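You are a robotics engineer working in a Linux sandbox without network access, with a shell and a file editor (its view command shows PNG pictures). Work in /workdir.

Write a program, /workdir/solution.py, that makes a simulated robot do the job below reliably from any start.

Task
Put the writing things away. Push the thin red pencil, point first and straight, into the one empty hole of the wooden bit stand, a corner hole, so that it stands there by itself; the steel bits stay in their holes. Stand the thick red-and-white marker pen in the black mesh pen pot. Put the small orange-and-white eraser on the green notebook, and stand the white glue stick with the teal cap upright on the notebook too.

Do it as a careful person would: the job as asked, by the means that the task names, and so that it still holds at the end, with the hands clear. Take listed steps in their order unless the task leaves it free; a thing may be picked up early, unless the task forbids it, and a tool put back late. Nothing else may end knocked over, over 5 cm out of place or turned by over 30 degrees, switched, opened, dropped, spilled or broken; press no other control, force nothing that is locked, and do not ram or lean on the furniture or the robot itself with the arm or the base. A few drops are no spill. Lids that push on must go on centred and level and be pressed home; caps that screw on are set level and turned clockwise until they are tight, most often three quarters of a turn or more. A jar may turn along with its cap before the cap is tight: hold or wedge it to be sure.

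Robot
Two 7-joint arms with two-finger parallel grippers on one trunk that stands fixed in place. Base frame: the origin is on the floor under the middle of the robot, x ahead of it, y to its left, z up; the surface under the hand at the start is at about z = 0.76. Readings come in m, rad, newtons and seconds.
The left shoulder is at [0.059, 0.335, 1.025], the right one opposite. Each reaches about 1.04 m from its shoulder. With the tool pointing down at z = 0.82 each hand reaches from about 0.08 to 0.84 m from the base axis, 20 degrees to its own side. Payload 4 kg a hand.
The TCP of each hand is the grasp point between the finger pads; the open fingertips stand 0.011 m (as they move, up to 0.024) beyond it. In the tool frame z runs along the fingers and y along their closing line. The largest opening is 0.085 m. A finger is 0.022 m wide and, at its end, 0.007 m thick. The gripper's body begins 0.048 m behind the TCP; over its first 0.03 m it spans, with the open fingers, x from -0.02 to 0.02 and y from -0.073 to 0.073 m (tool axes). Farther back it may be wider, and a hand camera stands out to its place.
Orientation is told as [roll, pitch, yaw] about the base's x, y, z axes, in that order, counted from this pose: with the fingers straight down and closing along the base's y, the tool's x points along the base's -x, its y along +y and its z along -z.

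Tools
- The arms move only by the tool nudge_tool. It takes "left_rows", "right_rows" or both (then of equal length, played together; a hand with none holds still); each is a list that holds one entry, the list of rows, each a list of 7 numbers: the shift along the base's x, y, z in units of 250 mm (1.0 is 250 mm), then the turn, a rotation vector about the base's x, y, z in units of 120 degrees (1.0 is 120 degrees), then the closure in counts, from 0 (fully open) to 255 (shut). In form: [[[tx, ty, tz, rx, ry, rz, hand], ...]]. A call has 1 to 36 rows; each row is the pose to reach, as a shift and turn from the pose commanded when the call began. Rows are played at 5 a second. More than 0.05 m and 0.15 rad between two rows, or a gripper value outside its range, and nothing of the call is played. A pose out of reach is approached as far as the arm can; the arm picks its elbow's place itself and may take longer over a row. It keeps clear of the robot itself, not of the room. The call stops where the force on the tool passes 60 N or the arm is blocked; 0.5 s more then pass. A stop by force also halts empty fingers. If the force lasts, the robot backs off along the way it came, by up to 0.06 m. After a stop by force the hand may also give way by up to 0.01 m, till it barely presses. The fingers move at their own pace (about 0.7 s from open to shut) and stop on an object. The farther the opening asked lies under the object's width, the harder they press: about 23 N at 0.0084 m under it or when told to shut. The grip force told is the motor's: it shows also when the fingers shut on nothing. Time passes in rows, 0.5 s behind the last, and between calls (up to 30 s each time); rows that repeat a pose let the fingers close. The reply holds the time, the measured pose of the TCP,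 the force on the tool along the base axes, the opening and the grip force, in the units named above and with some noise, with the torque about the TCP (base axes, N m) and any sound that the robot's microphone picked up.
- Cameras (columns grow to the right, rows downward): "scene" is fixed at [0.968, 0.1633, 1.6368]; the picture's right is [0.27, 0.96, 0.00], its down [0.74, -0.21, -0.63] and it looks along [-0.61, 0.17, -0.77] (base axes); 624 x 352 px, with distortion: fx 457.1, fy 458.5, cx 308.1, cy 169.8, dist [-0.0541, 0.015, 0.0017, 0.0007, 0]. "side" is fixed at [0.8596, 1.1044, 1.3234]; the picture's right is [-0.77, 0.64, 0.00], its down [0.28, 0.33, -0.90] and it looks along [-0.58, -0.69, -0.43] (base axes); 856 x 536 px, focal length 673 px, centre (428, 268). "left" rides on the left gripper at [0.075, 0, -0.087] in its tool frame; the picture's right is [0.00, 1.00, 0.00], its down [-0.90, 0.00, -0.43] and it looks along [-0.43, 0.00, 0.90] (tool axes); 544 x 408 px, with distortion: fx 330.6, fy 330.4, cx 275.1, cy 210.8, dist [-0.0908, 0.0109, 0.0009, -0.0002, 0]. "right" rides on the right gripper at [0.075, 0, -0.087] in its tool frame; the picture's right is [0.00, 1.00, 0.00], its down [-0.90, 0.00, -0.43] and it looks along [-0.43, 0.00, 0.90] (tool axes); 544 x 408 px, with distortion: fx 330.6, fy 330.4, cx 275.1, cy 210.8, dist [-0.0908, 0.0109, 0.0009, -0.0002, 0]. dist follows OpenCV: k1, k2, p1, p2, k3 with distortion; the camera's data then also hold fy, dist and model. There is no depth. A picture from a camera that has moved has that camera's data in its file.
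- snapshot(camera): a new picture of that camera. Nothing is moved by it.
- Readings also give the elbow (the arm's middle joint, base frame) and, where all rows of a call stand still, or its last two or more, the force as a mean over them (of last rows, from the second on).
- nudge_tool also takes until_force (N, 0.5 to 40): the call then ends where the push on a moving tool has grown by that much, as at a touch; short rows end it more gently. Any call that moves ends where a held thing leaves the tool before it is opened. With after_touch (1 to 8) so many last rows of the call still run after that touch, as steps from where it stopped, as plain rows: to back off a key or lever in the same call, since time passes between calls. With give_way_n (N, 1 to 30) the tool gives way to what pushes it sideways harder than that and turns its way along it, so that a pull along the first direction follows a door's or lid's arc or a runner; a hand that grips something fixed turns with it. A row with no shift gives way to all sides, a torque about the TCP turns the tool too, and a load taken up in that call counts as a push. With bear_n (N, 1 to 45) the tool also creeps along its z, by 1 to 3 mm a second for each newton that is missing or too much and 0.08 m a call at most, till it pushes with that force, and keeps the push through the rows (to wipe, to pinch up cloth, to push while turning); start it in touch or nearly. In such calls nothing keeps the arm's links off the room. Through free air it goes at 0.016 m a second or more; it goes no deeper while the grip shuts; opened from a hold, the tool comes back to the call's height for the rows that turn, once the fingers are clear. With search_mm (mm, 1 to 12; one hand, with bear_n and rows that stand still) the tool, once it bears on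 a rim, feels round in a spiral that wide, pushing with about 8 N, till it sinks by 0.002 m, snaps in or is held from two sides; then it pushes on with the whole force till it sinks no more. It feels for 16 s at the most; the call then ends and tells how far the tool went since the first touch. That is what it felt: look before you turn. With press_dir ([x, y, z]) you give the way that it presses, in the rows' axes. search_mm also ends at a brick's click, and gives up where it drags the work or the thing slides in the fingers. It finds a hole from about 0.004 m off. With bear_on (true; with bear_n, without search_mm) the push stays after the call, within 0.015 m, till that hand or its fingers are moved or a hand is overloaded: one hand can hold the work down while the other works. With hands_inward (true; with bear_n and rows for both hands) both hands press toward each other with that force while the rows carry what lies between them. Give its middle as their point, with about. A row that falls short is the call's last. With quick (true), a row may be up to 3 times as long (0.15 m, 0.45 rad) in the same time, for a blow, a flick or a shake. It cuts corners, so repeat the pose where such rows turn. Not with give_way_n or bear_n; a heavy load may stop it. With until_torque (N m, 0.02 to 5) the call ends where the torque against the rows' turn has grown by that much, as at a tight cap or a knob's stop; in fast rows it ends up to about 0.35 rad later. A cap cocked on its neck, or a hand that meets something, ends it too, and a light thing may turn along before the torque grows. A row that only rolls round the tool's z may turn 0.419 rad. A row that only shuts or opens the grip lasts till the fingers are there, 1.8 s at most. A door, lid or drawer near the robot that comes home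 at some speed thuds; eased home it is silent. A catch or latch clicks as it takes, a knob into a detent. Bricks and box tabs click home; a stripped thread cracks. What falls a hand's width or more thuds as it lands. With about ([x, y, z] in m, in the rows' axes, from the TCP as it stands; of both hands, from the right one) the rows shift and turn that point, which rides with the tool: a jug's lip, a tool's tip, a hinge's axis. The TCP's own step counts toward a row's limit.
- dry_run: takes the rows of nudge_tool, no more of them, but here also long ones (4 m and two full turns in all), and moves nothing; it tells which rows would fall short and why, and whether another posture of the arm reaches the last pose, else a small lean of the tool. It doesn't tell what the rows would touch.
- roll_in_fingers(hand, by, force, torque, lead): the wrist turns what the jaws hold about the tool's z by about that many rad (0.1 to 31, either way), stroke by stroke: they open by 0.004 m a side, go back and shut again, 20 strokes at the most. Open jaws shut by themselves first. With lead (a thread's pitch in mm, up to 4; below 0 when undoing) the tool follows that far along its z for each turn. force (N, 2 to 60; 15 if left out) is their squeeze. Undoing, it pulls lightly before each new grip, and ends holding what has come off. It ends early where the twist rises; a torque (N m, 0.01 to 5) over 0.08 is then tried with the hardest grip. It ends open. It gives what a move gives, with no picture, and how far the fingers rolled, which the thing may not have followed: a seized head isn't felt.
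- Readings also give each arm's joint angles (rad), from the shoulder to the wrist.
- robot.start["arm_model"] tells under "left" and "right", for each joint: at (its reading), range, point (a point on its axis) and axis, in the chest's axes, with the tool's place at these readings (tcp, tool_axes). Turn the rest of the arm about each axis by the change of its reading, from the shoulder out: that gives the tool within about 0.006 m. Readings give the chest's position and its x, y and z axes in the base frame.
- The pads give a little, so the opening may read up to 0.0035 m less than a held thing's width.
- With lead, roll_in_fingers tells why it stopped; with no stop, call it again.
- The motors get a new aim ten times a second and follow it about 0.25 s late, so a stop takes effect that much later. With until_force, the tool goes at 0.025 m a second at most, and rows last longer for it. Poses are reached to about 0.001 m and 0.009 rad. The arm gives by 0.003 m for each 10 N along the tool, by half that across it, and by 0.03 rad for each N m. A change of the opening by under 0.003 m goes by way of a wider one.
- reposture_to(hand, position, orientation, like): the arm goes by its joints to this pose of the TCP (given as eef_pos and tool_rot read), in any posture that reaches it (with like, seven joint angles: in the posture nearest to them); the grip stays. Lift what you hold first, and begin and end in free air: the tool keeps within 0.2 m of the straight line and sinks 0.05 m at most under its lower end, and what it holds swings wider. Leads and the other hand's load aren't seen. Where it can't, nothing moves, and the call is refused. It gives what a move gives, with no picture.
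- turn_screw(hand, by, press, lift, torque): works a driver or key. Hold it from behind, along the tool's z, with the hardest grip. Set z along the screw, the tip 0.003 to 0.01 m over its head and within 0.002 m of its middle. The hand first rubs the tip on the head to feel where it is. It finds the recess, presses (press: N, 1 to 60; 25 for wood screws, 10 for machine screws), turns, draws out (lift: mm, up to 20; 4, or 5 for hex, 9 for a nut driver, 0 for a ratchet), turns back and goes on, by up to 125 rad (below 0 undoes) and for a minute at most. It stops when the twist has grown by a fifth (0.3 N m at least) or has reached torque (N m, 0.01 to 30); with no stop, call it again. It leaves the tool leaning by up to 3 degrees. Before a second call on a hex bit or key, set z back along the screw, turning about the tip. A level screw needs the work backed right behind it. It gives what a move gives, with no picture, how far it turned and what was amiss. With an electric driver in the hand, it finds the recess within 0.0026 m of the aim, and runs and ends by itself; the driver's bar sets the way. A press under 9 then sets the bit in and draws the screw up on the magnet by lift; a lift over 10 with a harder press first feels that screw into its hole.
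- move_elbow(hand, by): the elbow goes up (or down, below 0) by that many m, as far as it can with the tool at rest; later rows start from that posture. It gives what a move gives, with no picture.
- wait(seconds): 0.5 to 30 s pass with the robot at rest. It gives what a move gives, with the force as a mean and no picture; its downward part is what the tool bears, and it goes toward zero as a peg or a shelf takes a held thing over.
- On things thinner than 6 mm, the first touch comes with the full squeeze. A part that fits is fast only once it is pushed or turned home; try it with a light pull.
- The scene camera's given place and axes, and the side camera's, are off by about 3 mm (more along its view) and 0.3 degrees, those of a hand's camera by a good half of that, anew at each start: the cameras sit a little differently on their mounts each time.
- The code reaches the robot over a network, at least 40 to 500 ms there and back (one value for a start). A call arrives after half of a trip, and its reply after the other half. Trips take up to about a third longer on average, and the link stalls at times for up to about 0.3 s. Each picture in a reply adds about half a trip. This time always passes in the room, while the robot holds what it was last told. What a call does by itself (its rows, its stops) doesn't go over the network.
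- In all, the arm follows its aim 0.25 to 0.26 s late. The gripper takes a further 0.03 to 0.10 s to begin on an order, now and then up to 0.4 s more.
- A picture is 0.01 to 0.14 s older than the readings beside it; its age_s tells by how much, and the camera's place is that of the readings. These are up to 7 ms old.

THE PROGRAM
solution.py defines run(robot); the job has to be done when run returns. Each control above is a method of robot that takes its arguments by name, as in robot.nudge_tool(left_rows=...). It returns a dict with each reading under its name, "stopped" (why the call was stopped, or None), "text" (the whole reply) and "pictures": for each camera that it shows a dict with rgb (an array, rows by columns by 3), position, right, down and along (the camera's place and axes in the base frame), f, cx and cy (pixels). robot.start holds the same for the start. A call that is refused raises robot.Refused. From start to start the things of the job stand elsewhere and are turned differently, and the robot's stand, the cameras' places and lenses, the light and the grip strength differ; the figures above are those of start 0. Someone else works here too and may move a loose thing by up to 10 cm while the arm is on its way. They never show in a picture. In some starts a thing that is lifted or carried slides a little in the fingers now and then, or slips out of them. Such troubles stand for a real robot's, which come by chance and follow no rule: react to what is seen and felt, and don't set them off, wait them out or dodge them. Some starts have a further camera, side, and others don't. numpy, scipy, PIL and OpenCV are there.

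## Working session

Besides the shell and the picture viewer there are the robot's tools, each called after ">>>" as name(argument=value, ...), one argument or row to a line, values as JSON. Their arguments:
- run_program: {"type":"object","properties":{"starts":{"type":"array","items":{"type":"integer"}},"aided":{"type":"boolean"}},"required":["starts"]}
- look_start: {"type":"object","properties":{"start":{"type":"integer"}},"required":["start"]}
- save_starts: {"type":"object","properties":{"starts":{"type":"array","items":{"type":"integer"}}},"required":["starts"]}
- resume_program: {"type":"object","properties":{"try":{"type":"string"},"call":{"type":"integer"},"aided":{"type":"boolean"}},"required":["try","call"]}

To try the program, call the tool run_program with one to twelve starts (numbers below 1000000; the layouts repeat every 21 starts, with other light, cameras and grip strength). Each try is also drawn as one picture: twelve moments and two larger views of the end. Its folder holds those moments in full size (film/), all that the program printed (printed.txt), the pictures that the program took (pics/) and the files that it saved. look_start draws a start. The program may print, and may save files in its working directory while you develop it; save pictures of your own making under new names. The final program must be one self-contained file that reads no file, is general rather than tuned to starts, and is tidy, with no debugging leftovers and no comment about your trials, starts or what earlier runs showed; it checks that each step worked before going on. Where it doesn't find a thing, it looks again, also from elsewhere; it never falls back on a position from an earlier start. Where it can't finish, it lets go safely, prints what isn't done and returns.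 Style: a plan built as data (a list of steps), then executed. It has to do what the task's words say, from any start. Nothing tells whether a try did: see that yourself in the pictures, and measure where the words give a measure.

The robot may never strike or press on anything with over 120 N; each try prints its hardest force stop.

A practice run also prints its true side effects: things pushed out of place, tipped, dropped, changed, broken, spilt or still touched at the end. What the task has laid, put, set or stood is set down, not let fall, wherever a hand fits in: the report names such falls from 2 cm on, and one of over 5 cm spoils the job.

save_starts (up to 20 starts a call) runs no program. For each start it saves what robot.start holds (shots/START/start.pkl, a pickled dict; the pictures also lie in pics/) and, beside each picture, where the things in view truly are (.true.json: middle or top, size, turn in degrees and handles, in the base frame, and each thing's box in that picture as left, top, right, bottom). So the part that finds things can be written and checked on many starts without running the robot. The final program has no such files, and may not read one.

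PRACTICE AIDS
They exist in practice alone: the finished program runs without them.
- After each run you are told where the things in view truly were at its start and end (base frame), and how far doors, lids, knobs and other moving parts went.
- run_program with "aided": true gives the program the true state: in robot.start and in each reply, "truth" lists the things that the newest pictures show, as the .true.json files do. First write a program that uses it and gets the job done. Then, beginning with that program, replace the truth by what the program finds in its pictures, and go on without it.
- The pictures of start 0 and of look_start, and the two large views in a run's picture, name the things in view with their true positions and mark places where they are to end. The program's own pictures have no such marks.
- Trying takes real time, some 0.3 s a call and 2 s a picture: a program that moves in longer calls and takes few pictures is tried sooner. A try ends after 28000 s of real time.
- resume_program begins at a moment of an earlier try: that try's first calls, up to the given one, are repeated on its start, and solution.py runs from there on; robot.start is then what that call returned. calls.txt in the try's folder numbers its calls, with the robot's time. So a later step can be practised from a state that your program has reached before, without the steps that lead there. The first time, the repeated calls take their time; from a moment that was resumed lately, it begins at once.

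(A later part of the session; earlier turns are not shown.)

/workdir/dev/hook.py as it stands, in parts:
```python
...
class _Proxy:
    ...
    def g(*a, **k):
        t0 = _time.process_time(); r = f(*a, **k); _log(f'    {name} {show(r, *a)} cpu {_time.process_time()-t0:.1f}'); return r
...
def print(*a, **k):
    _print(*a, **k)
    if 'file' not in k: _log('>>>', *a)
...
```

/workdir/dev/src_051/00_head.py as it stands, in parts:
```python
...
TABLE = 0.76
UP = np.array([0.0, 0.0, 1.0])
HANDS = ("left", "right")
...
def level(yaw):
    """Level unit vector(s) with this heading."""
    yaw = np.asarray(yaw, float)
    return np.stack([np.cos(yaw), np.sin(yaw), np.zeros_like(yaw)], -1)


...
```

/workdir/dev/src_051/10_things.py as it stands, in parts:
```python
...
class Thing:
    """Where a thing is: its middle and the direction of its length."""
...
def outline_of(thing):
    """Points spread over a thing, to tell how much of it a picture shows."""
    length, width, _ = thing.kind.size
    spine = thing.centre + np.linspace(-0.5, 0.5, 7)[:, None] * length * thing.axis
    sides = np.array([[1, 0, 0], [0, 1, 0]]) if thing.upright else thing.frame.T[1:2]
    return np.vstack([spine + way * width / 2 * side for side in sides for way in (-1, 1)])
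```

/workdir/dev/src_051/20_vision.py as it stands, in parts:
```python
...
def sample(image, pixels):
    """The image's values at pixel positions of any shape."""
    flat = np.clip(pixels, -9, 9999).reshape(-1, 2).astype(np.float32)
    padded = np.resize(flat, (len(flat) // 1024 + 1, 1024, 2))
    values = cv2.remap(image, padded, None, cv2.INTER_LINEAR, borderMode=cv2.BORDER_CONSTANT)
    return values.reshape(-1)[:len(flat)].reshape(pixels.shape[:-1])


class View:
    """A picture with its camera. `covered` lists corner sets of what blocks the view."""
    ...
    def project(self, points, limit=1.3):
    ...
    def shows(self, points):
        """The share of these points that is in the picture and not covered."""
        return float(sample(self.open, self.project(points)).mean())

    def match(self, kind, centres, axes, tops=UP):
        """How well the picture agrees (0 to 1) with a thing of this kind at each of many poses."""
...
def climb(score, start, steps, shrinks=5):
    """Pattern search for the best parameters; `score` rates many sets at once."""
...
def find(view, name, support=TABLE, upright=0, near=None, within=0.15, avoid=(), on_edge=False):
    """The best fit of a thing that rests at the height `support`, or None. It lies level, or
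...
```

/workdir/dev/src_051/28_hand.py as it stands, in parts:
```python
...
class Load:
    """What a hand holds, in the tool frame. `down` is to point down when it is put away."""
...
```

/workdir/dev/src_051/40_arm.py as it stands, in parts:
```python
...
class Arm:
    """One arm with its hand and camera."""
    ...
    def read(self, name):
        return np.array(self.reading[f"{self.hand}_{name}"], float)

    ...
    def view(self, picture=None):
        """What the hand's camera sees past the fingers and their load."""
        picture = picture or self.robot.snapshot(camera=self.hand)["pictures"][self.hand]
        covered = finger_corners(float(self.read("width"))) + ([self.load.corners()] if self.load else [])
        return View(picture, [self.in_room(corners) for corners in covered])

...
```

```bash
cd /workdir && cat dev/pm.py | head -20; ls runs/053_start215/pics | sed -n 1,400p | tr '\n' ' ' | cut -c1-900; cat src/10_things.py src/20_vision.py
```

```text
# pm.py out RUN file-prefix ... -> montage of the program's pictures, prints camera places
import sys,glob,json,cv2,numpy as np
ims=[]
for n in sys.argv[3:]:
    f=sorted(glob.glob(f'/workdir/runs/{sys.argv[2]}/pics/{n}_*.png'))[0]
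    j=json.load(open(f[:-4]+'.json')); print(f.split('/')[-1],j['position'],j['along'])
    im=cv2.resize(cv2.imread(f),(408,306)); cv2.putText(im,n,(5,18),0,0.55,(0,255,255),1); ims.append(im)
k=3
while len(ims)%k: ims.append(ims[0]*0)
cv2.imwrite(f'/workdir/view/{sys.argv[1]}.png',np.vstack([np.hstack(ims[i:i+k]) for i in range(0,len(ims),k)]))
000_left.json 000_left.png 000_right.json 000_right.png 000_scene.json 000_scene.png 000_side.json 000_side.png 006_left.json 006_left.png 012_left.json 012_left.png 015_left.json 015_left.png 019_left.json 019_left.png 024_left.json 024_left.png 028_left.json 028_left.png 031_left.json 031_left.png 035_left.json 035_left.png 041_left.json 041_left.png 045_left.json 045_left.png 050_left.json 050_left.png 054_left.json 054_left.png 058_left.json 058_left.png 061_left.json 061_left.png 075_left.json 075_left.png 079_left.json 079_left.png 083_left.json 083_left.png 086_left.json 086_left.png 090_left.json 090_left.png 095_left.json 095_left.png 098_left.json 098_left.png 102_left.json 102_left.png 107_left.json 107_left.png 112_left.json 112_left.png 115_left.json 115_left.png 116_left.json 116_left.png 121_left.json 121_left.png 126_left.json 126_left.png 127_left.json 127_left.png 132_l


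# ---------------------------------------------------------------- the things

@dataclass(frozen=True)
class Kind:
    """Size and looks of a thing. Its own x runs along its length; z points up or,
    on a round thing, toward the camera. A patch is (colour, wanted, weight, points)."""
    size: tuple
    round: bool = False
    key: str = ""           # the colour by which it is first noticed ...
    key_x: float = 0.0      # ... and where along its length that colour lies
    patches: tuple = ()
    sway: float = 0.0       # how far its top may lean out when it stands
    stances: tuple = ((0, 0.0),)        # its x level (0), up (1) or down (-1), and how much that is expected
    bars: tuple = (0.76, 0.65, 0.65)    # scores that settle a close look: anywhere, where sighted, where seen well


def barrel(start, end, radius, count):
    """Points on the near side of a round thing."""
    return np.array([[x, radius * np.sin(a), radius * np.cos(a)]
                     for x in np.linspace(start, end, count) for a in (-0.75, 0.0, 0.75)])


def hoops(places, radius):
    """Points all round a round thing."""
    return np.array([[x, radius * np.sin(a), radius * np.cos(a)] for x in places for a in np.arange(6) * np.pi / 3])


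def flanks(start, end, offset, count):
    return grid(np.linspace(start, end, count), (-offset, offset), (0.0,))


def outline(start, end, half_width, heights, count=5):
    """Points round a rectangle."""
    sides = grid(np.linspace(start, end, count), (-half_width, half_width), heights)
    return np.vstack([sides, grid((start, end), (-half_width / 3, half_width / 3), heights)])


def eraser_kind(width, height):
    side, top = width / 2, (height / 2,)
    tip = np.vstack([grid((0.016, 0.022, 0.028), (-side, side), top), grid((0.031,), (-side / 2, 0.0, side / 2), top)])
    return Kind((0.062, width, height), False, "orange", -0.012, (
        ("bright orange", True, 3.0, outline(-0.028, 0.0065, side - 0.002, top, 5)),
        ("white", True, 2.0, outline(0.013, 0.028, side - 0.003, top, 3)),
        ("orange", False, 1.5, outline(-0.043, 0.024, 0.022, (0.0,), 5)),
        ("edge", True, 1.5, tip)), bars=(0.82, 0.78, 0.7))


HOLES = grid((-0.048, -0.024, 0.0, 0.024, 0.048), (-0.013, 0.013), (0.0095,))
CORNER_HOLES = HOLES[np.abs(HOLES[:, 0]) > 0.04]
HOLE_DEPTH = 0.009
BIT_HEIGHT = 0.016          # above the stand
PAINT_END = 0.0714          # from the pencil's middle toward its point
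PAINT_LENGTH = 0.136
POT_FLOOR = 0.005

KINDS = {
    "pencil": Kind((0.172, 0.0076, 0.0076), True, "red", 0.0, (
        ("red", True, 3.0, barrel(-0.055, 0.066, 0.003, 9)),
        ("red", True, 1.0, np.vstack([barrel(-0.061, -0.058, 0.003, 2), barrel(0.0695, 0.0725, 0.003, 2)])),
        ("red", False, 1.0, np.vstack([barrel(-0.068, -0.065, 0.003, 2), barrel(0.0765, 0.0795, 0.002, 2)])),
        ("red", False, 1.5, flanks(-0.055, 0.066, 0.008, 7)),
        ("white", True, 0.4, barrel(-0.074, -0.066, 0.002, 3)),
        ("pink", True, 0.3, barrel(-0.083, -0.080, 0.002, 2)),
        ("tan", True, 0.4, barrel(0.077, 0.083, 0.001, 3))), 0.008),
    "marker": Kind((0.135, 0.018, 0.018), True, "red", 0.043, (
        ("red", True, 3.0, np.vstack([barrel(0.021, 0.064, 0.0085, 4), hoops((0.05, 0.06), 0.007)])),
        ("white", True, 2.0, barrel(-0.056, 0.014, 0.008, 6)),
        ("red", True, 0.5, barrel(-0.065, -0.063, 0.005, 2)),
        ("red", False, 1.0, np.vstack([flanks(0.022, 0.064, 0.015, 4), flanks(0.076, 0.082, 0.003, 2)])),
        ("white", False, 0.3, flanks(-0.05, 0.01, 0.014, 4))), 0.045, ((0, 0.0), (1, -0.1), (-1, -0.1))),
    "glue": Kind((0.097, 0.025, 0.025), True, "teal", 0.036, (
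        ("teal", True, 3.0, np.vstack([barrel(0.016, 0.045, 0.0115, 4), flanks(0.018, 0.045, 0.010, 3),
                                       grid((0.047,), (0.0,), (-0.009, 0.0))])),
        ("teal", False, 1.5, np.vstack([flanks(0.018, 0.045, 0.018, 4), grid((0.055,), (-0.006, 0.006), (-0.016,))])),
        ("white", True, 0.8, np.vstack([barrel(-0.024, 0.008, 0.011, 4), barrel(-0.045, -0.040, 0.011, 2)])),
        ("white", False, 0.2, flanks(-0.044, 0.0, 0.018, 4))), 0.0, ((0, 0.0), (1, 0.1))),
    "eraser": eraser_kind(0.022, 0.012),
    "notebook": Kind((0.21, 0.15, 0.013), False, "green", 0.0, (
        ("green", True, 2.0, outline(-0.100, 0.100, 0.068, (0.0065,), 7)),
        ("green", True, 1.0, grid(np.linspace(-0.08, 0.08, 5), (-0.045, 0.0, 0.045), (0.0065,))),
        ("green", False, 1.0, outline(-0.117, 0.117, 0.087, (0.0,), 7)))),
    "stand": Kind((0.128, 0.056, 0.019), False, "wood", 0.0, (
        ("wood", True, 2.0, outline(-0.061, 0.061, 0.0255, (0.0095,), 9)),
        ("wood", True, 1.0, grid((-0.058, -0.036, -0.012, 0.012, 0.036, 0.058), (-0.013, 0.0, 0.013), (0.0095,))),
        ("wood", False, 2.0, outline(-0.080, 0.080, 0.044, (0.0,), 7)),
        ("wood", False, 0.3, HOLES))),
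    "pot": Kind((0.098, 0.08, 0.08), True, bars=(0.45, 0.33, 0.25)),
}
ERASER_ON_EDGE = replace(eraser_kind(0.012, 0.022), bars=(0.9, 0.87, 0.8))
PENCIL_IN_HOLE = replace(KINDS["pencil"], patches=(
    ("red", True, 3.0, barrel(-0.058, 0.045, 0.0016, 9)),
    ("red", True, 0.7, barrel(-0.059, -0.054, 0.0016, 2)),
    ("red", False, 1.0, barrel(-0.069, -0.065, 0.002, 2)),
    ("red", False, 1.5, flanks(-0.055, 0.066, 0.007, 7)),
    ("pink", True, 0.5, barrel(-0.083, -0.079, 0.0016, 2))))
MARKER_IN_POT = replace(KINDS["marker"], patches=(     # its barrel is in shadow or behind the mesh
    ("red", True, 3.0, barrel(0.023, 0.063, 0.0085, 6)),
    ("white", True, 0.6, barrel(-0.056, 0.014, 0.008, 6)),
    ("red", True, 0.3, barrel(-0.066, -0.063, 0.005, 2)),
    ("red", False, 1.5, barrel(-0.05, 0.012, 0.004, 6)),
    ("red", False, 1.0, np.vstack([flanks(0.022, 0.064, 0.015, 4), flanks(0.078, 0.084, 0.003, 2)]))))


@dataclass
class Thing:
    """Where a thing is: its middle and the direction of its length."""
    name: str
    centre: np.ndarray
    axis: np.ndarray
    score: float = 1.0
    on_edge: bool = False

    @property
    def kind(self):
        return ERASER_ON_EDGE if self.on_edge else KINDS[self.name]

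    @property
    def yaw(self):
        return float(np.arctan2(self.axis[1], self.axis[0]))

    @property
    def upright(self):
        return abs(self.axis[2]) > 0.7

    @property
    def slope(self):
        """The sine of its lean, if it is upright."""
        return float(np.hypot(*self.axis[:2]))

    @property
    def height(self):
        return self.kind.size[0 if self.upright else 2]

    @property
    def top(self):
        return self.centre[2] + self.height / 2

    @property
    def foot(self):
        return self.centre[2] - self.height / 2

    @property
    def frame(self):
        """Axes of a thing that lies flat, as columns."""
        return np.column_stack([self.axis, np.cross(UP, self.axis), UP])

    def point(self, local):
        return self.centre + np.asarray(local) @ self.frame.T

    def inset(self, points):
        """How far points lie inside the outline of a thing that lies flat."""
        local = (np.asarray(points) - self.centre) @ self.frame
        return (np.array(self.kind.size[:2]) / 2 - np.abs(local[..., :2])).min(-1)


def in_hole(thing):
    return thing.name == "pencil" and thing.upright


def outline_of(thing):
    """Points spread over a thing, to tell how much of it a picture shows."""
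    length, width, _ = thing.kind.size
    spine = thing.centre + np.linspace(-0.5, 0.5, 7)[:, None] * length * thing.axis
    sides = np.array([[1, 0, 0], [0, 1, 0]]) if thing.upright else thing.frame.T[1:2]
    return np.vstack([spine + way * width / 2 * side for side in sides for way in (-1, 1)])


# ---------------------------------------------------------------- seeing

FOUND = 0.62    # a fit this good counts as a sighting
UNSEEN = 0.55   # what a hidden point adds to a fit


def colour_maps(rgb):
    """For each colour name, and for "edge", how much each pixel looks like it (0 to 1)."""
    rgb = rgb.astype(np.float32) / 255
    hue, sat, value = cv2.split(cv2.cvtColor(rgb, cv2.COLOR_RGB2HSV))
    contrast = cv2.morphologyEx(cv2.GaussianBlur(rgb, (0, 0), 1.0), cv2.MORPH_GRADIENT, np.ones((5, 5))).max(2)
    hue = (hue + 60) % 360 - 60
    coloured = ramp(sat * value, 0.05, 0.11)

    def hues(low, high, soft):
        return ramp(hue, low - soft, low + soft) * ramp(hue, high + soft, high - soft) * coloured

    lit = ramp(value, 0.22, 0.36)
    maps = {
        "red": hues(-16, 14, 3) * ramp(sat, 0.38, 0.58),
        "pink": hues(-16, 17, 4) * ramp(sat, 0.18, 0.32) * lit,
        "orange": hues(11.5, 38, 2) * ramp(sat - 0.14 * ramp(hue, 17, 29), 0.26, 0.42) * ramp(value, 0.26, 0.46),
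        "tan": hues(20, 46, 4) * ramp(sat, 0.22, 0.40) * lit,
        "wood": hues(22, 42, 4) * ramp(sat, 0.22, 0.34) * ramp(sat, 0.82, 0.70) * ramp(value, 0.28, 0.44),
        "green": hues(85, 145, 8) * ramp(sat, 0.18, 0.30),
        "teal": hues(155, 195, 6) * ramp(sat, 0.25, 0.42),
        "white": ramp(sat, 0.38, 0.24) * ramp(value, 0.15, 0.85),
        "edge": ramp(contrast, 0.06, 0.2),
    }
    maps["bright orange"] = maps["orange"] * ramp(value, 0.48, 0.68)
    return {name: image.astype(np.float32) for name, image in maps.items()}


def sample(image, pixels):
    """The image's values at pixel positions of any shape."""
    flat = np.clip(pixels, -9, 9999).reshape(-1, 2).astype(np.float32)
    padded = np.resize(flat, (len(flat) // 1024 + 1, 1024, 2))
    values = cv2.remap(image, padded, None, cv2.INTER_LINEAR, borderMode=cv2.BORDER_CONSTANT)
    return values.reshape(-1)[:len(flat)].reshape(pixels.shape[:-1])


class View:
    """A picture with its camera. `covered` lists corner sets of what blocks the view."""

    def __init__(self, picture, covered=()):
        self.rgb = np.asarray(picture["rgb"], np.uint8)
        self.eye = np.array(picture["position"], float)
        self.axes = np.array([picture[key] for key in ("right", "down", "along")], float)
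        self.focal = np.array([picture["f"], picture.get("fy", picture["f"])], float)
        self.middle = np.array([picture["cx"], picture["cy"]], float)
        self.dist = np.array(picture.get("dist", np.zeros(5)), float)
        self.colour = colour_maps(self.rgb)
        self.shade = np.log(self.rgb.astype(np.float32).mean(2) + 12)
        self.open = np.ones(self.rgb.shape[:2], np.float32)
        for corners in covered:
            hull = cv2.convexHull(np.round(self.project(corners, limit=9.0)).astype(np.int32))
            cv2.fillConvexPoly(self.open, hull, 0.0)

    def project(self, points, limit=1.3):
        local = (np.asarray(points) - self.eye) @ self.axes.T
        depth = np.maximum(local[..., 2], 1e-3)
        x, y = np.clip(local[..., 0] / depth, -limit, limit), np.clip(local[..., 1] / depth, -limit, limit)
        k1, k2, p1, p2 = self.dist[:4]
        r2 = np.minimum(x * x + y * y, 2.0)
        scale = 1 + r2 * (k1 + k2 * r2)
        u = x * scale + 2 * p1 * x * y + p2 * (r2 + 2 * x * x)
        v = y * scale + 2 * p2 * x * y + p1 * (r2 + 2 * y * y)
        return np.stack([u, v], -1) * self.focal + self.middle

    def rays(self, pixels):
        matrix = np.array([[self.focal[0], 0, self.middle[0]], [0, self.focal[1], self.middle[1]], [0, 0, 1]])
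        flat = cv2.undistortPoints(np.array(pixels, float).reshape(-1, 1, 2), matrix, self.dist)[:, 0]
        return unit(np.column_stack([flat, np.ones(len(flat))]) @ self.axes)

    def on_plane(self, pixels, z):
        rays = self.rays(pixels)
        return self.eye + rays * ((z - self.eye[2]) / np.minimum(rays[:, 2:], -1e-3))

    def shows(self, points):
        """The share of these points that is in the picture and not covered."""
        return float(sample(self.open, self.project(points)).mean())

    def match(self, kind, centres, axes, tops=UP):
        """How well the picture agrees (0 to 1) with a thing of this kind at each of many poses."""
        end_on = 0.0
        if kind.round:
            tops = self.eye - centres
            tops = tops - axes * (tops * axes).sum(-1, keepdims=True)
            end_on = ramp(np.linalg.norm(tops, axis=-1), 0.06, 0.025)
        tops = unit(np.broadcast_to(tops, centres.shape))
        frames = np.stack([axes, np.cross(tops, axes), tops], 1)
        total = 0.0
        for colour, wanted, weight, points in kind.patches:
            pixels = self.project(centres[:, None] + points @ frames)
            value, seen = sample(self.colour[colour], pixels), sample(self.open, pixels)
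            agreement = (seen * (value if wanted else 1 - value) + (1 - seen) * UNSEEN).mean(1)
            if colour != kind.key:
                agreement += end_on * (UNSEEN - agreement)
            total = total + weight * np.log(0.1 + 0.9 * agreement)
        return np.exp(total / sum(patch[2] for patch in kind.patches))


def climb(score, start, steps, shrinks=5):
    """Pattern search for the best parameters; `score` rates many sets at once."""
    best, moves = np.array(start, float), grid(*[(0, -1, 1)] * len(steps)) * steps
    for _ in range(40):
        scores = score(best + moves)
        index = int(np.argmax(scores))
        best = best + moves[index]
        if index == 0:
            moves, shrinks = moves / 2, shrinks - 1
            if shrinks == 0:
                break
    return best, float(scores[index])


def in_workspace(points):
    return (points[..., 0] > 0.15) & (points[..., 0] < 1.2) & (np.abs(points[..., 1]) < 1.2)


def find(view, name, support=TABLE, upright=0, near=None, within=0.15, avoid=(), on_edge=False):
    """The best fit of a thing that rests at the height `support`, or None. It lies level, or
    stands with its x pointing up (`upright` 1) or down (-1)."""
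    kind = ERASER_ON_EDGE if on_edge else KINDS[name]
    z = support + kind.size[0 if upright else 2] / 2
    mask = (view.colour[kind.key] * view.open > 0.5).astype(np.uint8)
    _, labels, stats, _ = cv2.connectedComponentsWithStats(mask)
    if len(rows) < 4:
        return None
    seeds = view.on_plane(np.column_stack([columns, rows]), z + upright * kind.key_x)
    pixel_area = (np.linalg.norm(seeds - view.eye, axis=1) / view.focal[0]) ** 2
    keep = in_workspace(seeds) & (stats[labels[rows, columns], cv2.CC_STAT_AREA] * pixel_area < 0.06)
    if near is not None:
        keep &= np.linalg.norm(seeds[:, :2] - near[:2], axis=1) < within + abs(kind.key_x)
    for place in avoid:
        keep &= np.linalg.norm(seeds[:, :2] - place[:2], axis=1) > kind.size[0] / 2
    if not keep.any():
        return None
    cell = max(0.005, kind.size[1] / 5)
    seeds = seeds[keep]
    seeds = seeds[np.unique(np.round(seeds[:, :2] / cell), axis=0, return_index=True)[1], :2]
    seeds = seeds[::len(seeds) // 700 + 1]
    if near is not None and not kind.round:     # its middle may be hidden
        seeds = np.vstack([seeds, near[:2] + disc(3.7 * cell, cell / 2)])
    yaws = [0.0] if upright else np.linspace(-np.pi, np.pi, 60 if name == "pencil" else 24, endpoint=False)

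    def poses(params):
        axes = np.tile(upright * UP, (len(params), 1)) if upright else level(params[:, 2])
        return np.column_stack([params[:, :2], np.full(len(params), z)]), axes

    def score(params):
        return view.match(kind, *poses(params))

    guesses = np.column_stack([np.repeat(seeds, len(yaws), 0), np.tile(yaws, len(seeds))])
    if not upright:
        guesses[:, :2] -= kind.key_x * level(guesses[:, 2])[:, :2]
    scores = score(guesses)
    fits = []
    for _ in range(4):
        guess = guesses[np.argmax(scores)]
        fits.append(climb(score, guess, [0.004, 0.004, 0.06]))
        alike = np.linalg.norm(guesses[:, :2] - guess[:2], axis=1) < 0.03
        scores[alike & (np.abs(wrap(guesses[:, 2] - guess[2])) < 0.8)] = 0.0
    params, quality = max(fits, key=lambda fit: fit[1])
    centres, axes = poses(params[None])
    return Thing(name, centres[0], axes[0], quality, on_edge)
```

```bash
cd /workdir && python - <<'E'
import re,glob
for run,ns in (('053_start215',(76,79,82,86,90,93)),('053_start216',(137,141,144,152,156,168))):
    snaps=[int(m) for m in re.findall(r'#(\d+) snap',open(f'runs/{run}/log.txt').read())]
    pics=sorted(int(p.split('/')[-1].split('_')[0]) for p in glob.glob(f'runs/{run}/pics/*.png'))[4:]
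    print(run,len(snaps),len(pics),[pics[snaps.index(n)] for n in ns])
E
cat dev/mont.py; ls runs/053_start215/*.pkl | wc -l
```

```text
053_start215 61 61 [95, 98, 102, 107, 112, 115]
053_start216 102 102 [165, 170, 173, 182, 186, 200]
# mont.py out RUN:n RUN:n ...  -> montage of the snapshots that follow/equal call n
import sys,glob,pickle,cv2,numpy as np
ims=[]
for a in sys.argv[2:]:
    run,n=a.split(':'); fs=[f for f in sorted(glob.glob(f'/workdir/runs/{run}/v*.pkl')) if int(f[-7:-4])>=int(n)]
    d=pickle.load(open(fs[0],'rb')); im=cv2.imdecode(d['picture']['rgb'],1)[...,::-1]
    im=cv2.resize(np.ascontiguousarray(im),(544,408)); cv2.putText(im,run[4:]+':'+fs[0][-7:-4],(5,18),0,0.55,(0,255,255),1); ims.append(im)
k=2 if len(ims) in (2,4) else 3 if len(ims)>1 else 1
while len(ims)%k: ims.append(ims[0]*0)
cv2.imwrite(f'/workdir/view/{sys.argv[1]}.png',np.vstack([np.hstack(ims[i:i+k]) for i in range(0,len(ims),k)]))
61
```

```bash
cd /workdir && python dev/pm.py a 053_start215 095 098 102 107 112 115 && python dev/pm.py b 053_start216 165 170 173 182 186 200
```

```text
095_left.png [0.35, 0.2828, 1.009] [-0.0013, 0.3368, -0.9415]
098_left.png [0.3468, 0.2161, 0.986] [-0.0036, 0.2508, -0.968]
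102_left.png [0.3478, 0.2848, 0.9206] [-0.0032, 0.3324, -0.9431]
107_left.png [0.3504, 0.3863, 0.9875] [-0.0024, -0.252, -0.9677]
112_left.png [0.3464, 0.2152, 0.9879] [0.0061, 0.2507, -0.968]
115_left.png [0.3469, 0.2843, 0.9188] [-0.0087, 0.3344, -0.9424]
165_left.png [0.574, 0.5686, 1.0648] [-0.3696, -0.2129, -0.9045]
170_left.png [0.5227, 0.5358, 1.0277] [0.2125, 0.1178, -0.97]
173_left.png [0.501, 0.5282, 0.9283] [-0.1347, -0.0811, -0.9876]
182_left.png [0.5729, 0.5654, 1.024] [-0.3774, -0.2044, -0.9032]
186_left.png [0.5001, 0.5248, 0.9291] [-0.136, -0.0734, -0.9879]
200_left.png [0.4972, 0.5235, 0.9297] [-0.1281, -0.073, -0.9891]
```

View /workdir/view/a.png

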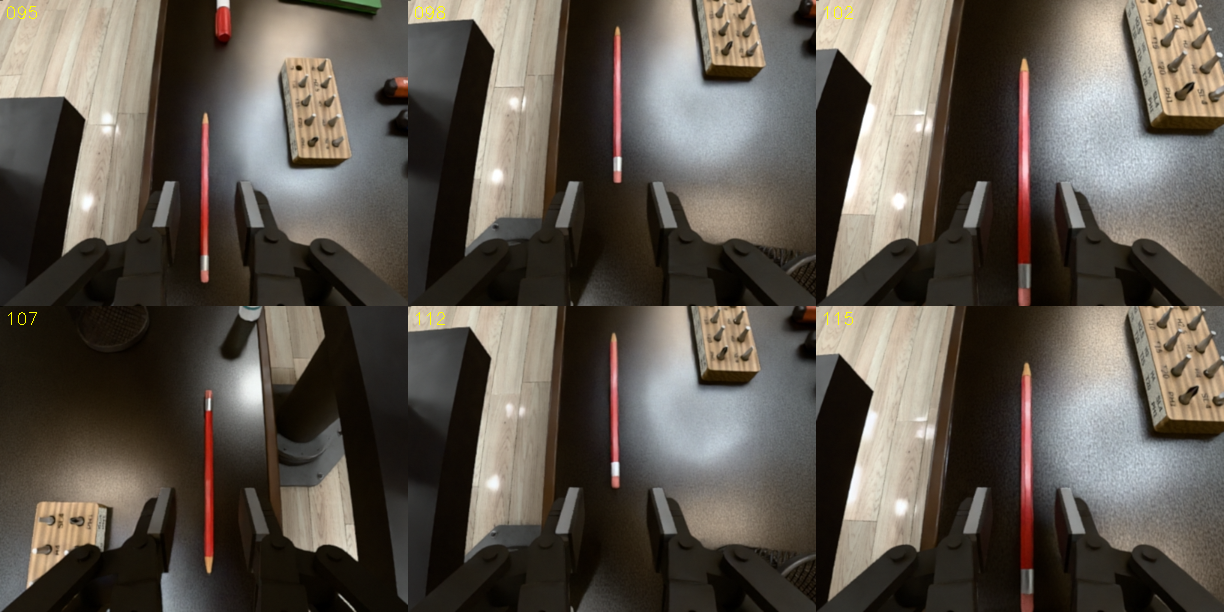

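View /workdir/view/b.png

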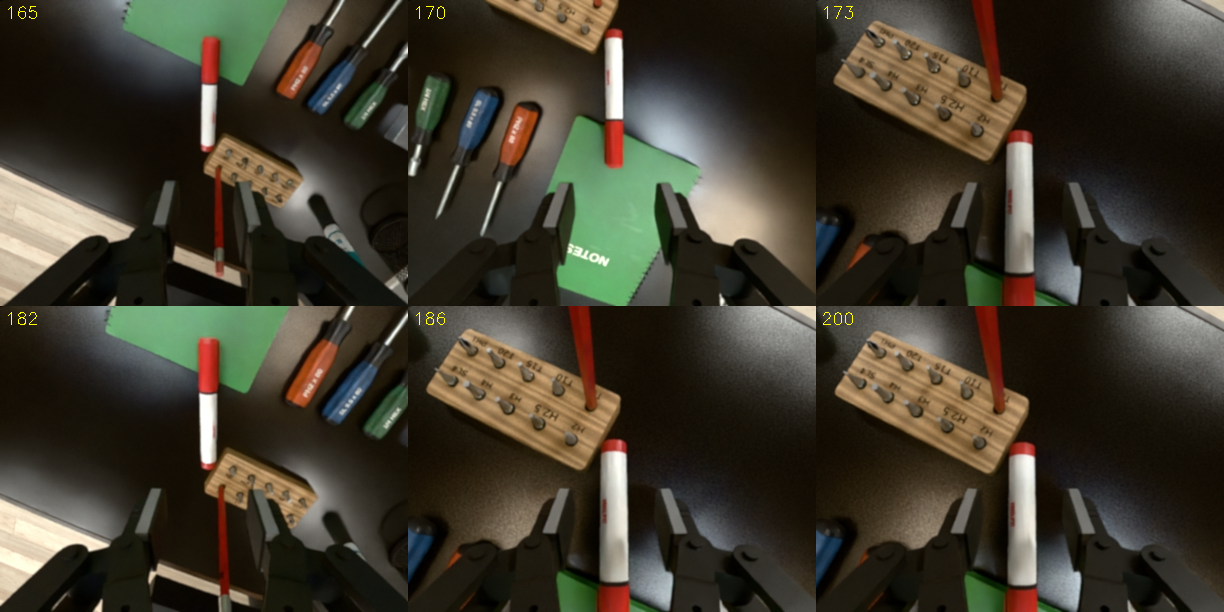

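```bash
cd /workdir && ls dev; cat dev/offline.py | head -60; sed -n 1,100p dev/hook.py; cat src/26_stand.py
```

```text
70_put_X.py
build.sh
cand_050.py
carry.py
colstat.py
cornerstat.py
creep.py
crop.py
ed.py
edgestat.py
erhsv.py
evalh.py
evalp.py
evalv.py
evalw.py
evalx.py
exp.py
expA.py
expB.py
expC.py
expbase.py
explib.py
explib2.py
falseshow.py
falsestat.pkl
falsestat.py
feas.py
gauge.py
good_043.py
good_050.py
holechk.py
holestat.py
hook.py
hook_pencil.py
hook_resume.py
io_.py
kin0.py
last.sh
lg.sh
lv.py
mc.py
mkexp.sh
mkexp2.sh
modelvar.pkl
modelvar.py
mont.py
moves.py
offline.py
pm.py
potstat.pkl
potstat.py
potvar.pkl
potvar.py
printstat.py
probe_base.py
prop.py
ptruth.py
reglue.py
rel.py
renb.py
res.sh
slide.py
slips.py
src_045
src_048
src_051
src_v1
sum.py
summ.py
t1.py
var_eraser.py
var_marker.py
varshow.py
# survey + first grip choices on saved starts
import sys,os,time,pickle; sys.path.insert(0,'dev')
from evalv import truthall, starts
exec(''.join(open(f'src/{f}').read() for f in sorted(os.listdir('src'))))
N={'pencil':'pencil','marker':'marker pen','glue':'glue stick','eraser':'eraser','notebook':'notebook','stand':'bit stand','pot':'pen pot'}
class R: pass
ss=[int(a) for a in sys.argv[2:]] or starts()
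for s in ss:
    r=R(); r.start=pickle.load(open(f'shots/{s}/start.pkl','rb')); T=truthall(s)
    if 'noside' in sys.argv[1]: r.start['pictures'].pop('side',None)
    t0=time.time(); d=Desk(r); out=f'{s:6d} {time.time()-t0:.1f}s'
    for n in KINDS:
        if n not in d.things: out+=f' {n}:MISSING'; continue
        e=apart(d.things[n].centre,T[N[n]]['centre'])
        if e>0.02 or (n=='glue' and not d.things[n].upright): out+=f" {n}:{e*1e3:.0f}mm({d.things[n].score:.2f}{' SURE' if n in d.sure else ''})"
    out+=' unsure '+','.join(n for n in KINDS if n not in d.sure)
    if 'grip' in sys.argv[1]:
        d.hole=CORNER_HOLES[np.argmin([apart(p,T['stand hole for the size eight star bit']['top']) for p in d.things['stand'].point(CORNER_HOLES)])]
        for st in PLAN:
            t0=time.time(); g,c=best_grip(d,st,d.things[st.thing]); out+=f'\n      {st.thing} {g.hand} y{np.degrees(g.pose[3]):.0f} t{np.degrees(g.pose[4]):.0f} w{g.load.width} cost {c:.1f} ({time.time()-t0:.1f}s)' if 'v' in sys.argv[1] else f' | {g.hand[0]} t{np.degrees(g.pose[4]):.0f} {c:.0f}'
            if st.thing=='pencil': d.things['pencil']=Thing('pencil',hole_spots(d,st)[0,:3]+0.086*UP,-UP)
            else: d.things.pop(st.thing)
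    print(out,flush=True)


# ======== DEV HOOK ========
import time as _time, traceback as _tb, pickle as _pk
_LIMIT = 520
class _Abort(Exception): pass
_LOG = open("log.txt", "w")
_T = {}
_N = {'pencil':'pencil','marker pen':'marker','glue stick':'glue','eraser':'eraser','notebook':'notebook','bit stand':'stand','pen pot':'pot'}
def _log(*a):
    print(*a, file=_LOG); _LOG.flush()
def _f(v, k=3): return '[' + ' '.join(f'{x:.{k}f}' for x in np.ravel(v)) + ']'
class _Proxy:
    def __init__(s, r):
        s._r = r; s.start = r.start; s.Refused = r.Refused; s.n = 0; s.t = 0; s.last = {}; s.desk = None; s.truth(r.start, True)
    def truth(s, reply, quiet=False):
        for t in reply.get('truth', []):
            if 'hole' in t['name']: _T['hole'] = t
            n = _N.get(t['name'])
            if n:
                o = _T.get(n); _T[n] = t
                if o and (np.linalg.norm(np.array(o['centre']) - t['centre']) > 0.0025):
                    _log(f"      TRUTH {n} {_f(o['centre'])} -> {_f(t['centre'])} yaw {o['yaw']}->{t['yaw']} tilt {t.get('tilt')} z {t.get('foot_top_z')}")
    def __getattr__(s, name):
        def call(**kw):
            s.n += 1
            try: r = getattr(s._r, name)(**kw)
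            except s.Refused as e:
                _log(f'#{s.n} {name} REFUSED {e}'); s.n -= 1; raise
            if name == 'snapshot':
                _log(f"#{s.n} snap {kw['camera']}"); s.truth(r)
                p = dict(r['pictures'][kw['camera']]); p['rgb'] = cv2.imencode('.png', np.asarray(p['rgb'], np.uint8))[1]
                _pk.dump(dict(picture=p, camera=kw['camera'], truth=dict(_T), reading=s.last.get(kw['camera']), load=s.desk and s.desk.arm and s.desk.arm.load and vars(s.desk.arm.load)), open(f'v{s.n:03d}.pkl', 'wb'))
            elif name == 'dry_run':
                if 'fall short' in r['text']: _log(f"#{s.n} dry {r['text'][:330]!r}")
            else:
                h = kw.get('hand') or ('left' if 'left_rows' in kw else 'right'); rows = kw.get(h + '_rows', [[]])[0]
                s.last[h] = {k: v for k, v in r.items() if k.startswith(h)}
                if r['time_s'] > _LIMIT: raise _Abort()
                R = Rotation.from_euler('xyz', r[h + '_tool_rot']).as_matrix() @ TOOL_AT_REST
                _log(f"#{s.n} t{r['time_s']} {name[:5]} {h[0]} n{len(rows)}{' uf' if 'until_force' in kw else ''} p{_f(r[h+'_eef_pos'],4)} y{np.degrees(np.arctan2(R[0,1],-R[1,1])):.0f} t{np.degrees(np.arctan2(R[2,0],-R[2,2])):.0f} w{r[h+'_width']} f{_f(r[h+'_force'],1)} q{_f(r[h+'_joint angles'][2:],1)}"
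                     + (f" STOP {r['stopped'][:110]}" if r['stopped'] else '') + ''.join(f' {k}={r[k]}' for k in r if 'sound' in k or 'hear' in k))
            return r
        return call
def _err(t):
    n = t.name
    if n not in _T: return ''
    d = t.centre - _T[n]['centre']; y = np.degrees(t.yaw) - _T[n]['yaw'] + (90 if n == 'notebook' else 0)
    y = (y + 90) % 180 - 90 if n in ('notebook', 'stand') else (y + 180) % 360 - 180
    return f"err {_f(d*1e3,0)}" + ('' if t.upright else f' {y:.1f}')
_believe = Desk.believe
def _b(s, t, sure=False):
    _log(f"    see {t.name} {t.score:.2f} {_f(t.centre[:2])}{' up' if t.upright else ''}{' EDGE' if t.on_edge else ''} {_err(t)}"); _believe(s, t, sure)
Desk.believe = _b
def _wrap(name, show):
    f = globals()[name]
    def g(*a, **k):
        t0 = _time.process_time(); r = f(*a, **k); _log(f'    {name} {show(r, *a)} cpu {_time.process_time()-t0:.1f}'); return r
    globals()[name] = g
_wrap('best_grip', lambda r, *a: f'{r[0].hand} {_f(r[0].pose,2)} w{r[0].load.width} cost {r[1]:.1f}')
_wrap('best_route', lambda r, *a: f'to {_f(a[1],2)} cost {r[1]:.1f}')
_wrap('emptiness', lambda r, v, h: f"{_f(r,2)} true {np.argmin([apart(p,_T['hole']['top']) for p in h]) if 'hole' in _T else ''}")
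_wrap('centre_hole', lambda r, v, h: f"{r[1]:.2f} shift {_f((r[0]-h)[:2]*1e3,1)} err {_f((r[0]-_T['hole']['top'])[:2]*1e3,1) if 'hole' in _T else ''}")
#, lambda r, v, t, ax: f"{_f(r,4)} shift {_f((r-t)*1e3,1)} true {_T.get('pencil',{}).get('centre')} {_T.get('pencil',{}).get('tilt')} {_T.get('pencil',{}).get('foot_top_z')}")
_wrap('find_in_hole', lambda r, *a: f'{r.score:.2f} lean {_f(-r.axis[:2],3)} {_err(r)}')
_wrap('find_in_pot', lambda r, *a: f'{r.score:.2f} {_f(r.axis,2)} {_err(r)}')
_wrap('lay_anew', lambda r, *a: 'LAID ANEW')
_look = Desk.look_again
def _la(s, name, *a, **k):
    old = s.things[name].centre; sight = s.sight; got = []
    def spy(view, n, near=None):
        f = sight(view, n, near)
        if n == name: got.append((f, view))
        return f
    s.sight = spy
    try: r = _look(s, name, *a, **k)
    finally: del s.sight
    if not r:
        f, v = got[0]; _log(f'    LOST {name}', f and f'{f.score:.2f} shows {v.shows(outline_of(f)):.2f} {_err(f)}')
    return r
Desk.look_again = _la
_init = Desk.__init__
def _i(s, robot):
    robot.desk = s; s.arm = None; _init(s, robot)
Desk.__init__ = _i
_wrap('paint_ends', lambda r, *a: f'{_f(np.array(r)*1e3,2)}')
_upd = PencilWatch.update
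def _u(s, view):
    _upd(s, view); a = s.arm; d = -(a.axes @ a.load.down); t = _T.get('pencil'); h = _T.get('hole')
    _log(f"    WATCH lean {_f(np.degrees(d[:2]),2)} tip {_f(a.in_room(a.load.foot),4)} centre {_f(a.in_room(a.load.centre),4)} true {t and (t['centre'], t['yaw'], t.get('foot_top_z'))} hole {h and h['top']}")
PencilWatch.update = _u
_print = print
def print(*a, **k):
    _print(*a, **k)
    if 'file' not in k: _log('>>>', *a)
_run = run
def run(robot):
    try: _run(_Proxy(robot))
    except _Abort: print('ABORT')
    except Exception:


def circle(radius, count=12):
    return radius * level(np.linspace(-np.pi, np.pi, count, endpoint=False))


def disc(radius, step):
    """Points of a square grid within a circle."""
    points = step * grid(*[np.arange(-int(radius / step), int(radius / step) + 1)] * 2)
    return points[np.hypot(*points.T) <= radius]


def fit_holes(view, stand):
    """The stand placed more exactly by its pattern of holes; the score says how clear that is."""
    shade = cv2.GaussianBlur(view.shade, (0, 0), 1.0)
    inner = np.vstack([circle(0.0025, 6), [0.003 * UP, 0.006 * UP]])

    def score(params):
        along = level(params[:, 2])
        frames = np.stack([along, np.cross(UP, along), np.broadcast_to(UP, along.shape)], 1)
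        centres = np.column_stack([params[:, :2], np.full(len(params), stand.centre[2])])
        holes = (centres[:, None] + HOLES @ frames)[:, :, None]
        around = view.project(holes + circle(0.009, 8))
        contrast = np.median(sample(shade, around), -1) - sample(shade, view.project(holes + inner)).mean(-1)
        seen, wood = sample(view.open, around).min(-1), sample(view.colour["wood"], around).mean(-1)
        return (seen * np.tanh(contrast / 0.5) * wood + (1 - seen) * 0.2).mean(-1)

    shifts = grid(np.arange(-0.03, 0.031, 0.003), np.arange(-0.012, 0.013, 0.003), (-0.06, 0.0, 0.06))
    guesses = np.column_stack([stand.point(shifts * [1, 1, 0])[:, :2], stand.yaw + shifts[:, 2]])
    params, clarity = climb(score, guesses[np.argmax(score(guesses))], [0.001, 0.001, 0.02], shrinks=3)
    return Thing("stand", np.append(params[:2], stand.centre[2]), level(params[2]), clarity)


def emptiness(view, holes):
    """For each hole, how much browner it is inside than around: an empty one shows wood in
    shadow, the others steel."""
    def brownness(offsets):
        pixels = view.project(holes[:, None] + offsets)
        red, blue = (sample(view.rgb[..., channel].astype(np.float32), pixels).sum(1) for channel in (0, 2))
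        return (red - blue) / (red + blue + 1)

    inside = np.vstack([circle(0.0012, 6) + z * UP for z in (0.0, 0.002, 0.004)])
    return brownness(inside) - np.median([brownness(offset[None]) for offset in circle(0.0065, 16)], axis=0)


def centre_hole(view, hole):
    """The middle of the dark disc nearest to where the hole is thought to be, and its contrast."""
    offsets = np.arange(-0.0075, 0.0076, 0.0003)
    places = hole + grid(offsets, offsets, (0.0,))
    inside, outside = (sample(view.shade, view.project(places[:, None] + circle(radius, 24)))
                       for radius in (0.003, 0.005))
    contrast = np.tanh((outside - inside) / 0.5).mean(1)
    return places[np.argmax(contrast)], float(contrast.max())


def shows_lettering(view, eraser):
    """Whether the eraser lies with its printed face up. Glare may make the print darker or lighter."""
    image = view.rgb.astype(np.float32)
    detail = np.linalg.norm(cv2.GaussianBlur(image, (0, 0), 0.9) - cv2.GaussianBlur(image, (0, 0), 2.2), axis=2)
    strip = eraser.point(grid(np.linspace(-0.022, 0.0, 60), np.linspace(-0.002, 0.002, 9), (0.006,)))
    return sample(detail, view.project(strip)).mean() > 2.5


def edge(positions, profile):
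    """Where a profile falls most steeply."""
    fall = profile[:-8] - profile[8:]
    return np.average(positions[4:-4], weights=np.maximum(fall - 0.4 * fall.max(), 1e-9))


def paint_ends(view, centre, axis):
    """Where the rear and the front end of the pencil's paint seem to be, measured from where the
    pencil is thought to be: two distances along it and two beside it (NaN where unseen)."""
    across = unit(np.cross(axis, view.eye - centre))
    image = view.rgb.astype(np.float32) @ np.float32([1, -2, 1])

    def redness(lengths, sides, toward=0.0):
        points = lengths[..., None] * axis + sides[..., None] * across + toward * np.cross(across, axis)
        return sample(image, view.project(centre + points))

    sides, stations = np.arange(-0.012, 0.0121, 0.0001), np.linspace(-0.04, 0.05, 10)
    middles = []
    for station in stations:
        profile = redness(station + np.linspace(-0.005, 0.005, 15)[:, None], sides).mean(0)
        middle = sides[np.argmax(np.convolve(profile, np.ones(75), "same"))]
        borders = [middle + outward * np.arange(0.0017, 0.006, 0.0001) for outward in (-1, 1)]
        middles.append(np.mean([edge(border, np.interp(border, sides, profile)) for border in borders]))
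    slope, offset = theilslopes(middles, stations, method="joint")[:2]

    def spine(lengths):
        band = offset + slope * lengths[:, None] + np.linspace(-0.0015, 0.0015, 7)
        return redness(lengths[:, None], band, 0.0036).mean(1)

    def end_of(inner, outer):
        outward = np.sign(outer - inner)
        lengths = np.arange(inner, outer, 0.0005 * outward)
        last = np.argmax(np.cumsum(ramp(spine(lengths), 12, 32) - 0.5))
        window = lengths[last] + outward * np.arange(-0.0045, 0.0026, 0.0001)
        return edge(window, spine(window)) if 4 < last < len(lengths) - 4 else np.nan

    front = end_of(0.02, 0.12)
    rear = np.nan if np.isnan(front) else end_of(front - 0.122, front - 0.152)
    return np.array([rear, front]), offset + slope * np.array([front - PAINT_LENGTH, front])


def find_standing(views, name, kind, foot, play, lean, ways_up):
    """The best fit of a rod whose foot is within `play` of a place and whose slope is at most `lean`."""
    fits = []
    feet, slopes = disc(play, 0.014), disc(lean, 0.7 * kind.size[1] / kind.size[0])
    guesses = np.array([[*place, *slope] for place in feet for slope in slopes])
    for way_up in ways_up:
        def poses(params):
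            axes = unit(np.column_stack([params[:, 2:], np.ones(len(params))]))
            return foot + params[:, :2] @ np.eye(2, 3) + axes * kind.size[0] / 2, way_up * axes

        def score(params):
            allowed = (np.hypot(*params[:, :2].T) <= play) & (np.hypot(*params[:, 2:].T) <= lean)
            return allowed * np.prod([view.match(kind, *poses(params)) for view in views], 0) ** (1 / len(views))

        steps = kind.size[1] * np.array([0.22, 0.22, 2.0, 2.0])
        params, quality = climb(score, guesses[np.argmax(score(guesses))], steps, shrinks=3)
        fits.append(Thing(name, *(value[0] for value in poses(params[None])), quality))
    return max(fits, key=lambda fit: fit.score)


def find_in_pot(view, place):
    floor = np.append(place[:2], TABLE + POT_FLOOR)
    return find_standing([view], "marker", MARKER_IN_POT, floor, 0.036, 0.7, (1, -1))


def find_in_hole(views, floor):
    return find_standing(views, "pencil", PENCIL_IN_HOLE, floor, 0.007, 0.55, (-1,))
```

```bash
cd /workdir && cat > dev/lib.py <<'E'
import sys,os,glob,pickle,time
exec(''.join(open(f'/workdir/src/{f}').read() for f in sorted(os.listdir('/workdir/src'))))
def load(path):
    d=pickle.load(open(path,'rb')); p=dict(d['picture']); p['rgb']=cv2.imdecode(p['rgb'],1)
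    cam=d['camera']; cov=[]
    if cam in HANDS and d['reading']:
        a=Arm.__new__(Arm); a.hand=cam; a.reading=d['reading']; a.load=Load(**d['load']) if d.get('load') else None
        return a.view(p),d
    return View(p),d
def true_thing(d,n):
    t=d['truth'][n]; z=t.get('foot_top_z'); up=z and z[1]-z[0]>0.08
    return Thing(n,np.array(t['centre']),UP if up else level(np.radians(t['yaw'])))
E
python - <<'E'
import sys; sys.path.insert(0,'dev')
from lib import *
def refit(view,known):
    def poses(p): return np.column_stack([p[:,:2],np.full(len(p),known.centre[2])]),level(p[:,2])
    p,s=climb(lambda p:view.match(known.kind,*poses(p)),[*known.centre[:2],known.yaw],[0.002,0.002,0.03])
    return Thing(known.name,*(v[0] for v in poses(p[None])),s)
for run,n,ks in (('053_start215','pencil',(76,79,82,86,90,93)),('053_start216','marker',(137,141,144,152,156,168))):
    for k in ks:
        v,d=load(f'runs/{run}/v{k:03d}.pkl'); t=true_thing(d,n); t.centre[2]=TABLE+t.height/2
        f=refit(v,t); g=find(v,n,TABLE,0,t.centre)
        print(run,k,f'{f.score:.2f}',((f.centre-t.centre)*1e3).round(),f'shows {v.shows(outline_of(f)):.2f} global {g.score:.2f}',((g.centre-t.centre)*1e3).round())
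        if n=='pencil' and k in(79,82):
            pts=t.centre+np.linspace(-0.083,0.083,15)[:,None]*t.axis
            px=v.project(pts+ (f.centre-t.centre)).round().astype(int); px=np.clip(px,0,[543,407])
            c=v.rgb[px[:,1],px[:,0]]; print(c.tolist()); print(sample(v.colour['red'],px.astype(float)).round(1))
E
```

```text
053_start215 76 0.84 [-1. -0.  0.] shows 1.00 global 0.83 [-1. -0.  0.]
053_start215 79 0.79 [-2. -1.  0.] shows 1.00 global 0.79 [-2. -0.  0.]
[[172, 106, 100], [186, 181, 179], [136, 46, 47], [149, 67, 73], [167, 78, 80], [189, 82, 88], [188, 85, 90], [182, 85, 89], [184, 88, 91], [189, 96, 102], [206, 107, 111], [181, 87, 88], [171, 68, 68], [156, 66, 56], [106, 77, 44]]
[0.2 0.  1.  0.9 0.8 0.9 0.8 0.8 0.7 0.6 0.5 0.7 1.  1.  0. ]
053_start215 82 0.79 [-2. -1.  0.] shows 0.86 global 0.73 [  1. -72.   0.]
[[171, 103, 95], [93, 88, 82], [116, 17, 3], [115, 15, 3], [122, 21, 9], [165, 40, 34], [194, 79, 87], [195, 107, 109], [192, 81, 85], [185, 75, 79], [203, 99, 104], [201, 109, 112], [197, 100, 99], [195, 101, 94], [163, 126, 85]]
[0.3 0.  1.  1.  1.  1.  1.  0.4 1.  1.  0.7 0.4 0.6 0.7 0. ]
053_start215 86 0.99 [-0. -1.  0.] shows 1.00 global 0.99 [-0. -1.  0.]
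053_start215 90 0.78 [-2. -0.  0.] shows 1.00 global 0.78 [-2. -0.  0.]
053_start215 93 0.80 [-2. -1.  0.] shows 0.86 global 0.72 [ -1. -27.   0.]
053_start216 137 0.97 [-2.  1.  0.] shows 1.00 global 0.97 [-3.  1.  0.]
053_start216 141 0.99 [1. 4. 0.] shows 1.00 global 0.99 [0. 3. 0.]
053_start216 144 0.75 [-0.  4.  0.] shows 0.71 global 0.74 [ 70. -16.   0.]
053_start216 152 0.99 [-2.  1.  0.] shows 1.00 global 0.99 [-2.  2.  0.]
053_start216 156 0.77 [-0.  4.  0.] shows 0.71 global 0.73 [-166. -137.    0.]
053_start216 168 0.76 [-0.  4.  0.] shows 0.71 global 0.73 [-149. -135.    0.]
```

```bash
cd /workdir && grep -n "sight(\|find(\|find_resting(\|find_pot(" src/*.py dev/hook.py; cat src/25_pot.py | sed -n 18,40p
```

```text
src/20_vision.py:123:def find(view, name, support=TABLE, upright=0, near=None, within=0.15, avoid=(), on_edge=False):
src/25_pot.py:21:def find_pot(views, near=None, within=0.15, avoid=()):
src/50_desk.py:57:    def sight(self, view, name, near=None):
src/50_desk.py:62:            return find_pot([view], near, avoid=avoid)
src/50_desk.py:63:        fits = [(self.find_resting(view, name, upright, near, avoid), bias) for upright, bias in KINDS[name].stances]
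src/50_desk.py:65:            fits.append((self.find_resting(view, name, 0, near, avoid, on_edge=True), -0.08))
src/50_desk.py:72:    def find_resting(self, view, name, upright, near, avoid, on_edge=False):
src/50_desk.py:74:        fit = find(view, name, TABLE, upright, near, avoid=avoid, on_edge=on_edge)
src/50_desk.py:79:            raised = find(view, name, notebook.top, upright, fit.centre, 0.06, on_edge=on_edge)
src/50_desk.py:112:            fit = self.sight(view, name, known and known.centre)
src/50_desk.py:120:                pot = find_pot(views, avoid=self.mistaken[name])
src/50_desk.py:123:                fits = [fit for fit in (self.sight(view, name) for view in views) if fit and fit.score > FOUND + 0.05]
src/50_desk.py:163:        fit = self.sight(view, name, known.centre)
src/70_put.py:296:        fit, notebook = desk.sight(views[-1], name, desk.things[name].centre), desk.things.get("notebook")
dev/hook.py:72:        f = sight(view, n, near)
            + cv2.filter2D(2 * along_x * along_y * weight, -1, ring * np.sin(turn), borderType=0))


def find_pot(views, near=None, within=0.15, avoid=()):
    """The black pot hardly differs from the table; its rim and its foot show as rings."""
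    height, cell = KINDS["pot"].size[0], 0.002
    if near is None:
        xs, ys = np.arange(0.15, 1.1, cell), np.arange(-0.9, 1.1, cell)
    else:
        xs, ys = (np.arange(c - within - 0.05, c + within + 0.05, cell) for c in near[:2])
    total = 0.0
    for view in views:
        rim = ring_strength(view, xs, ys, TABLE + height - 0.002, 0.0385)
        foot = ring_strength(view, xs, ys, TABLE + 0.003, 0.036)
        slack = np.ones((3, 3) if len(views) == 1 else (5, 5))
        strength = np.maximum(0.7 * rim + 0.3 * cv2.dilate(foot, np.ones((3, 3))), 0)
        total = total + cv2.GaussianBlur(cv2.dilate(strength, slack), (0, 0), 1.0)
    for place in avoid:
        total[np.hypot(xs[:, None] - place[0], ys - place[1]) < 0.04] = 0.0
    i, j = np.unravel_index(np.argmax(total), total.shape)
    return Thing("pot", np.array([xs[i], ys[j], TABLE + height / 2]), UP, float(total[i, j]))
```

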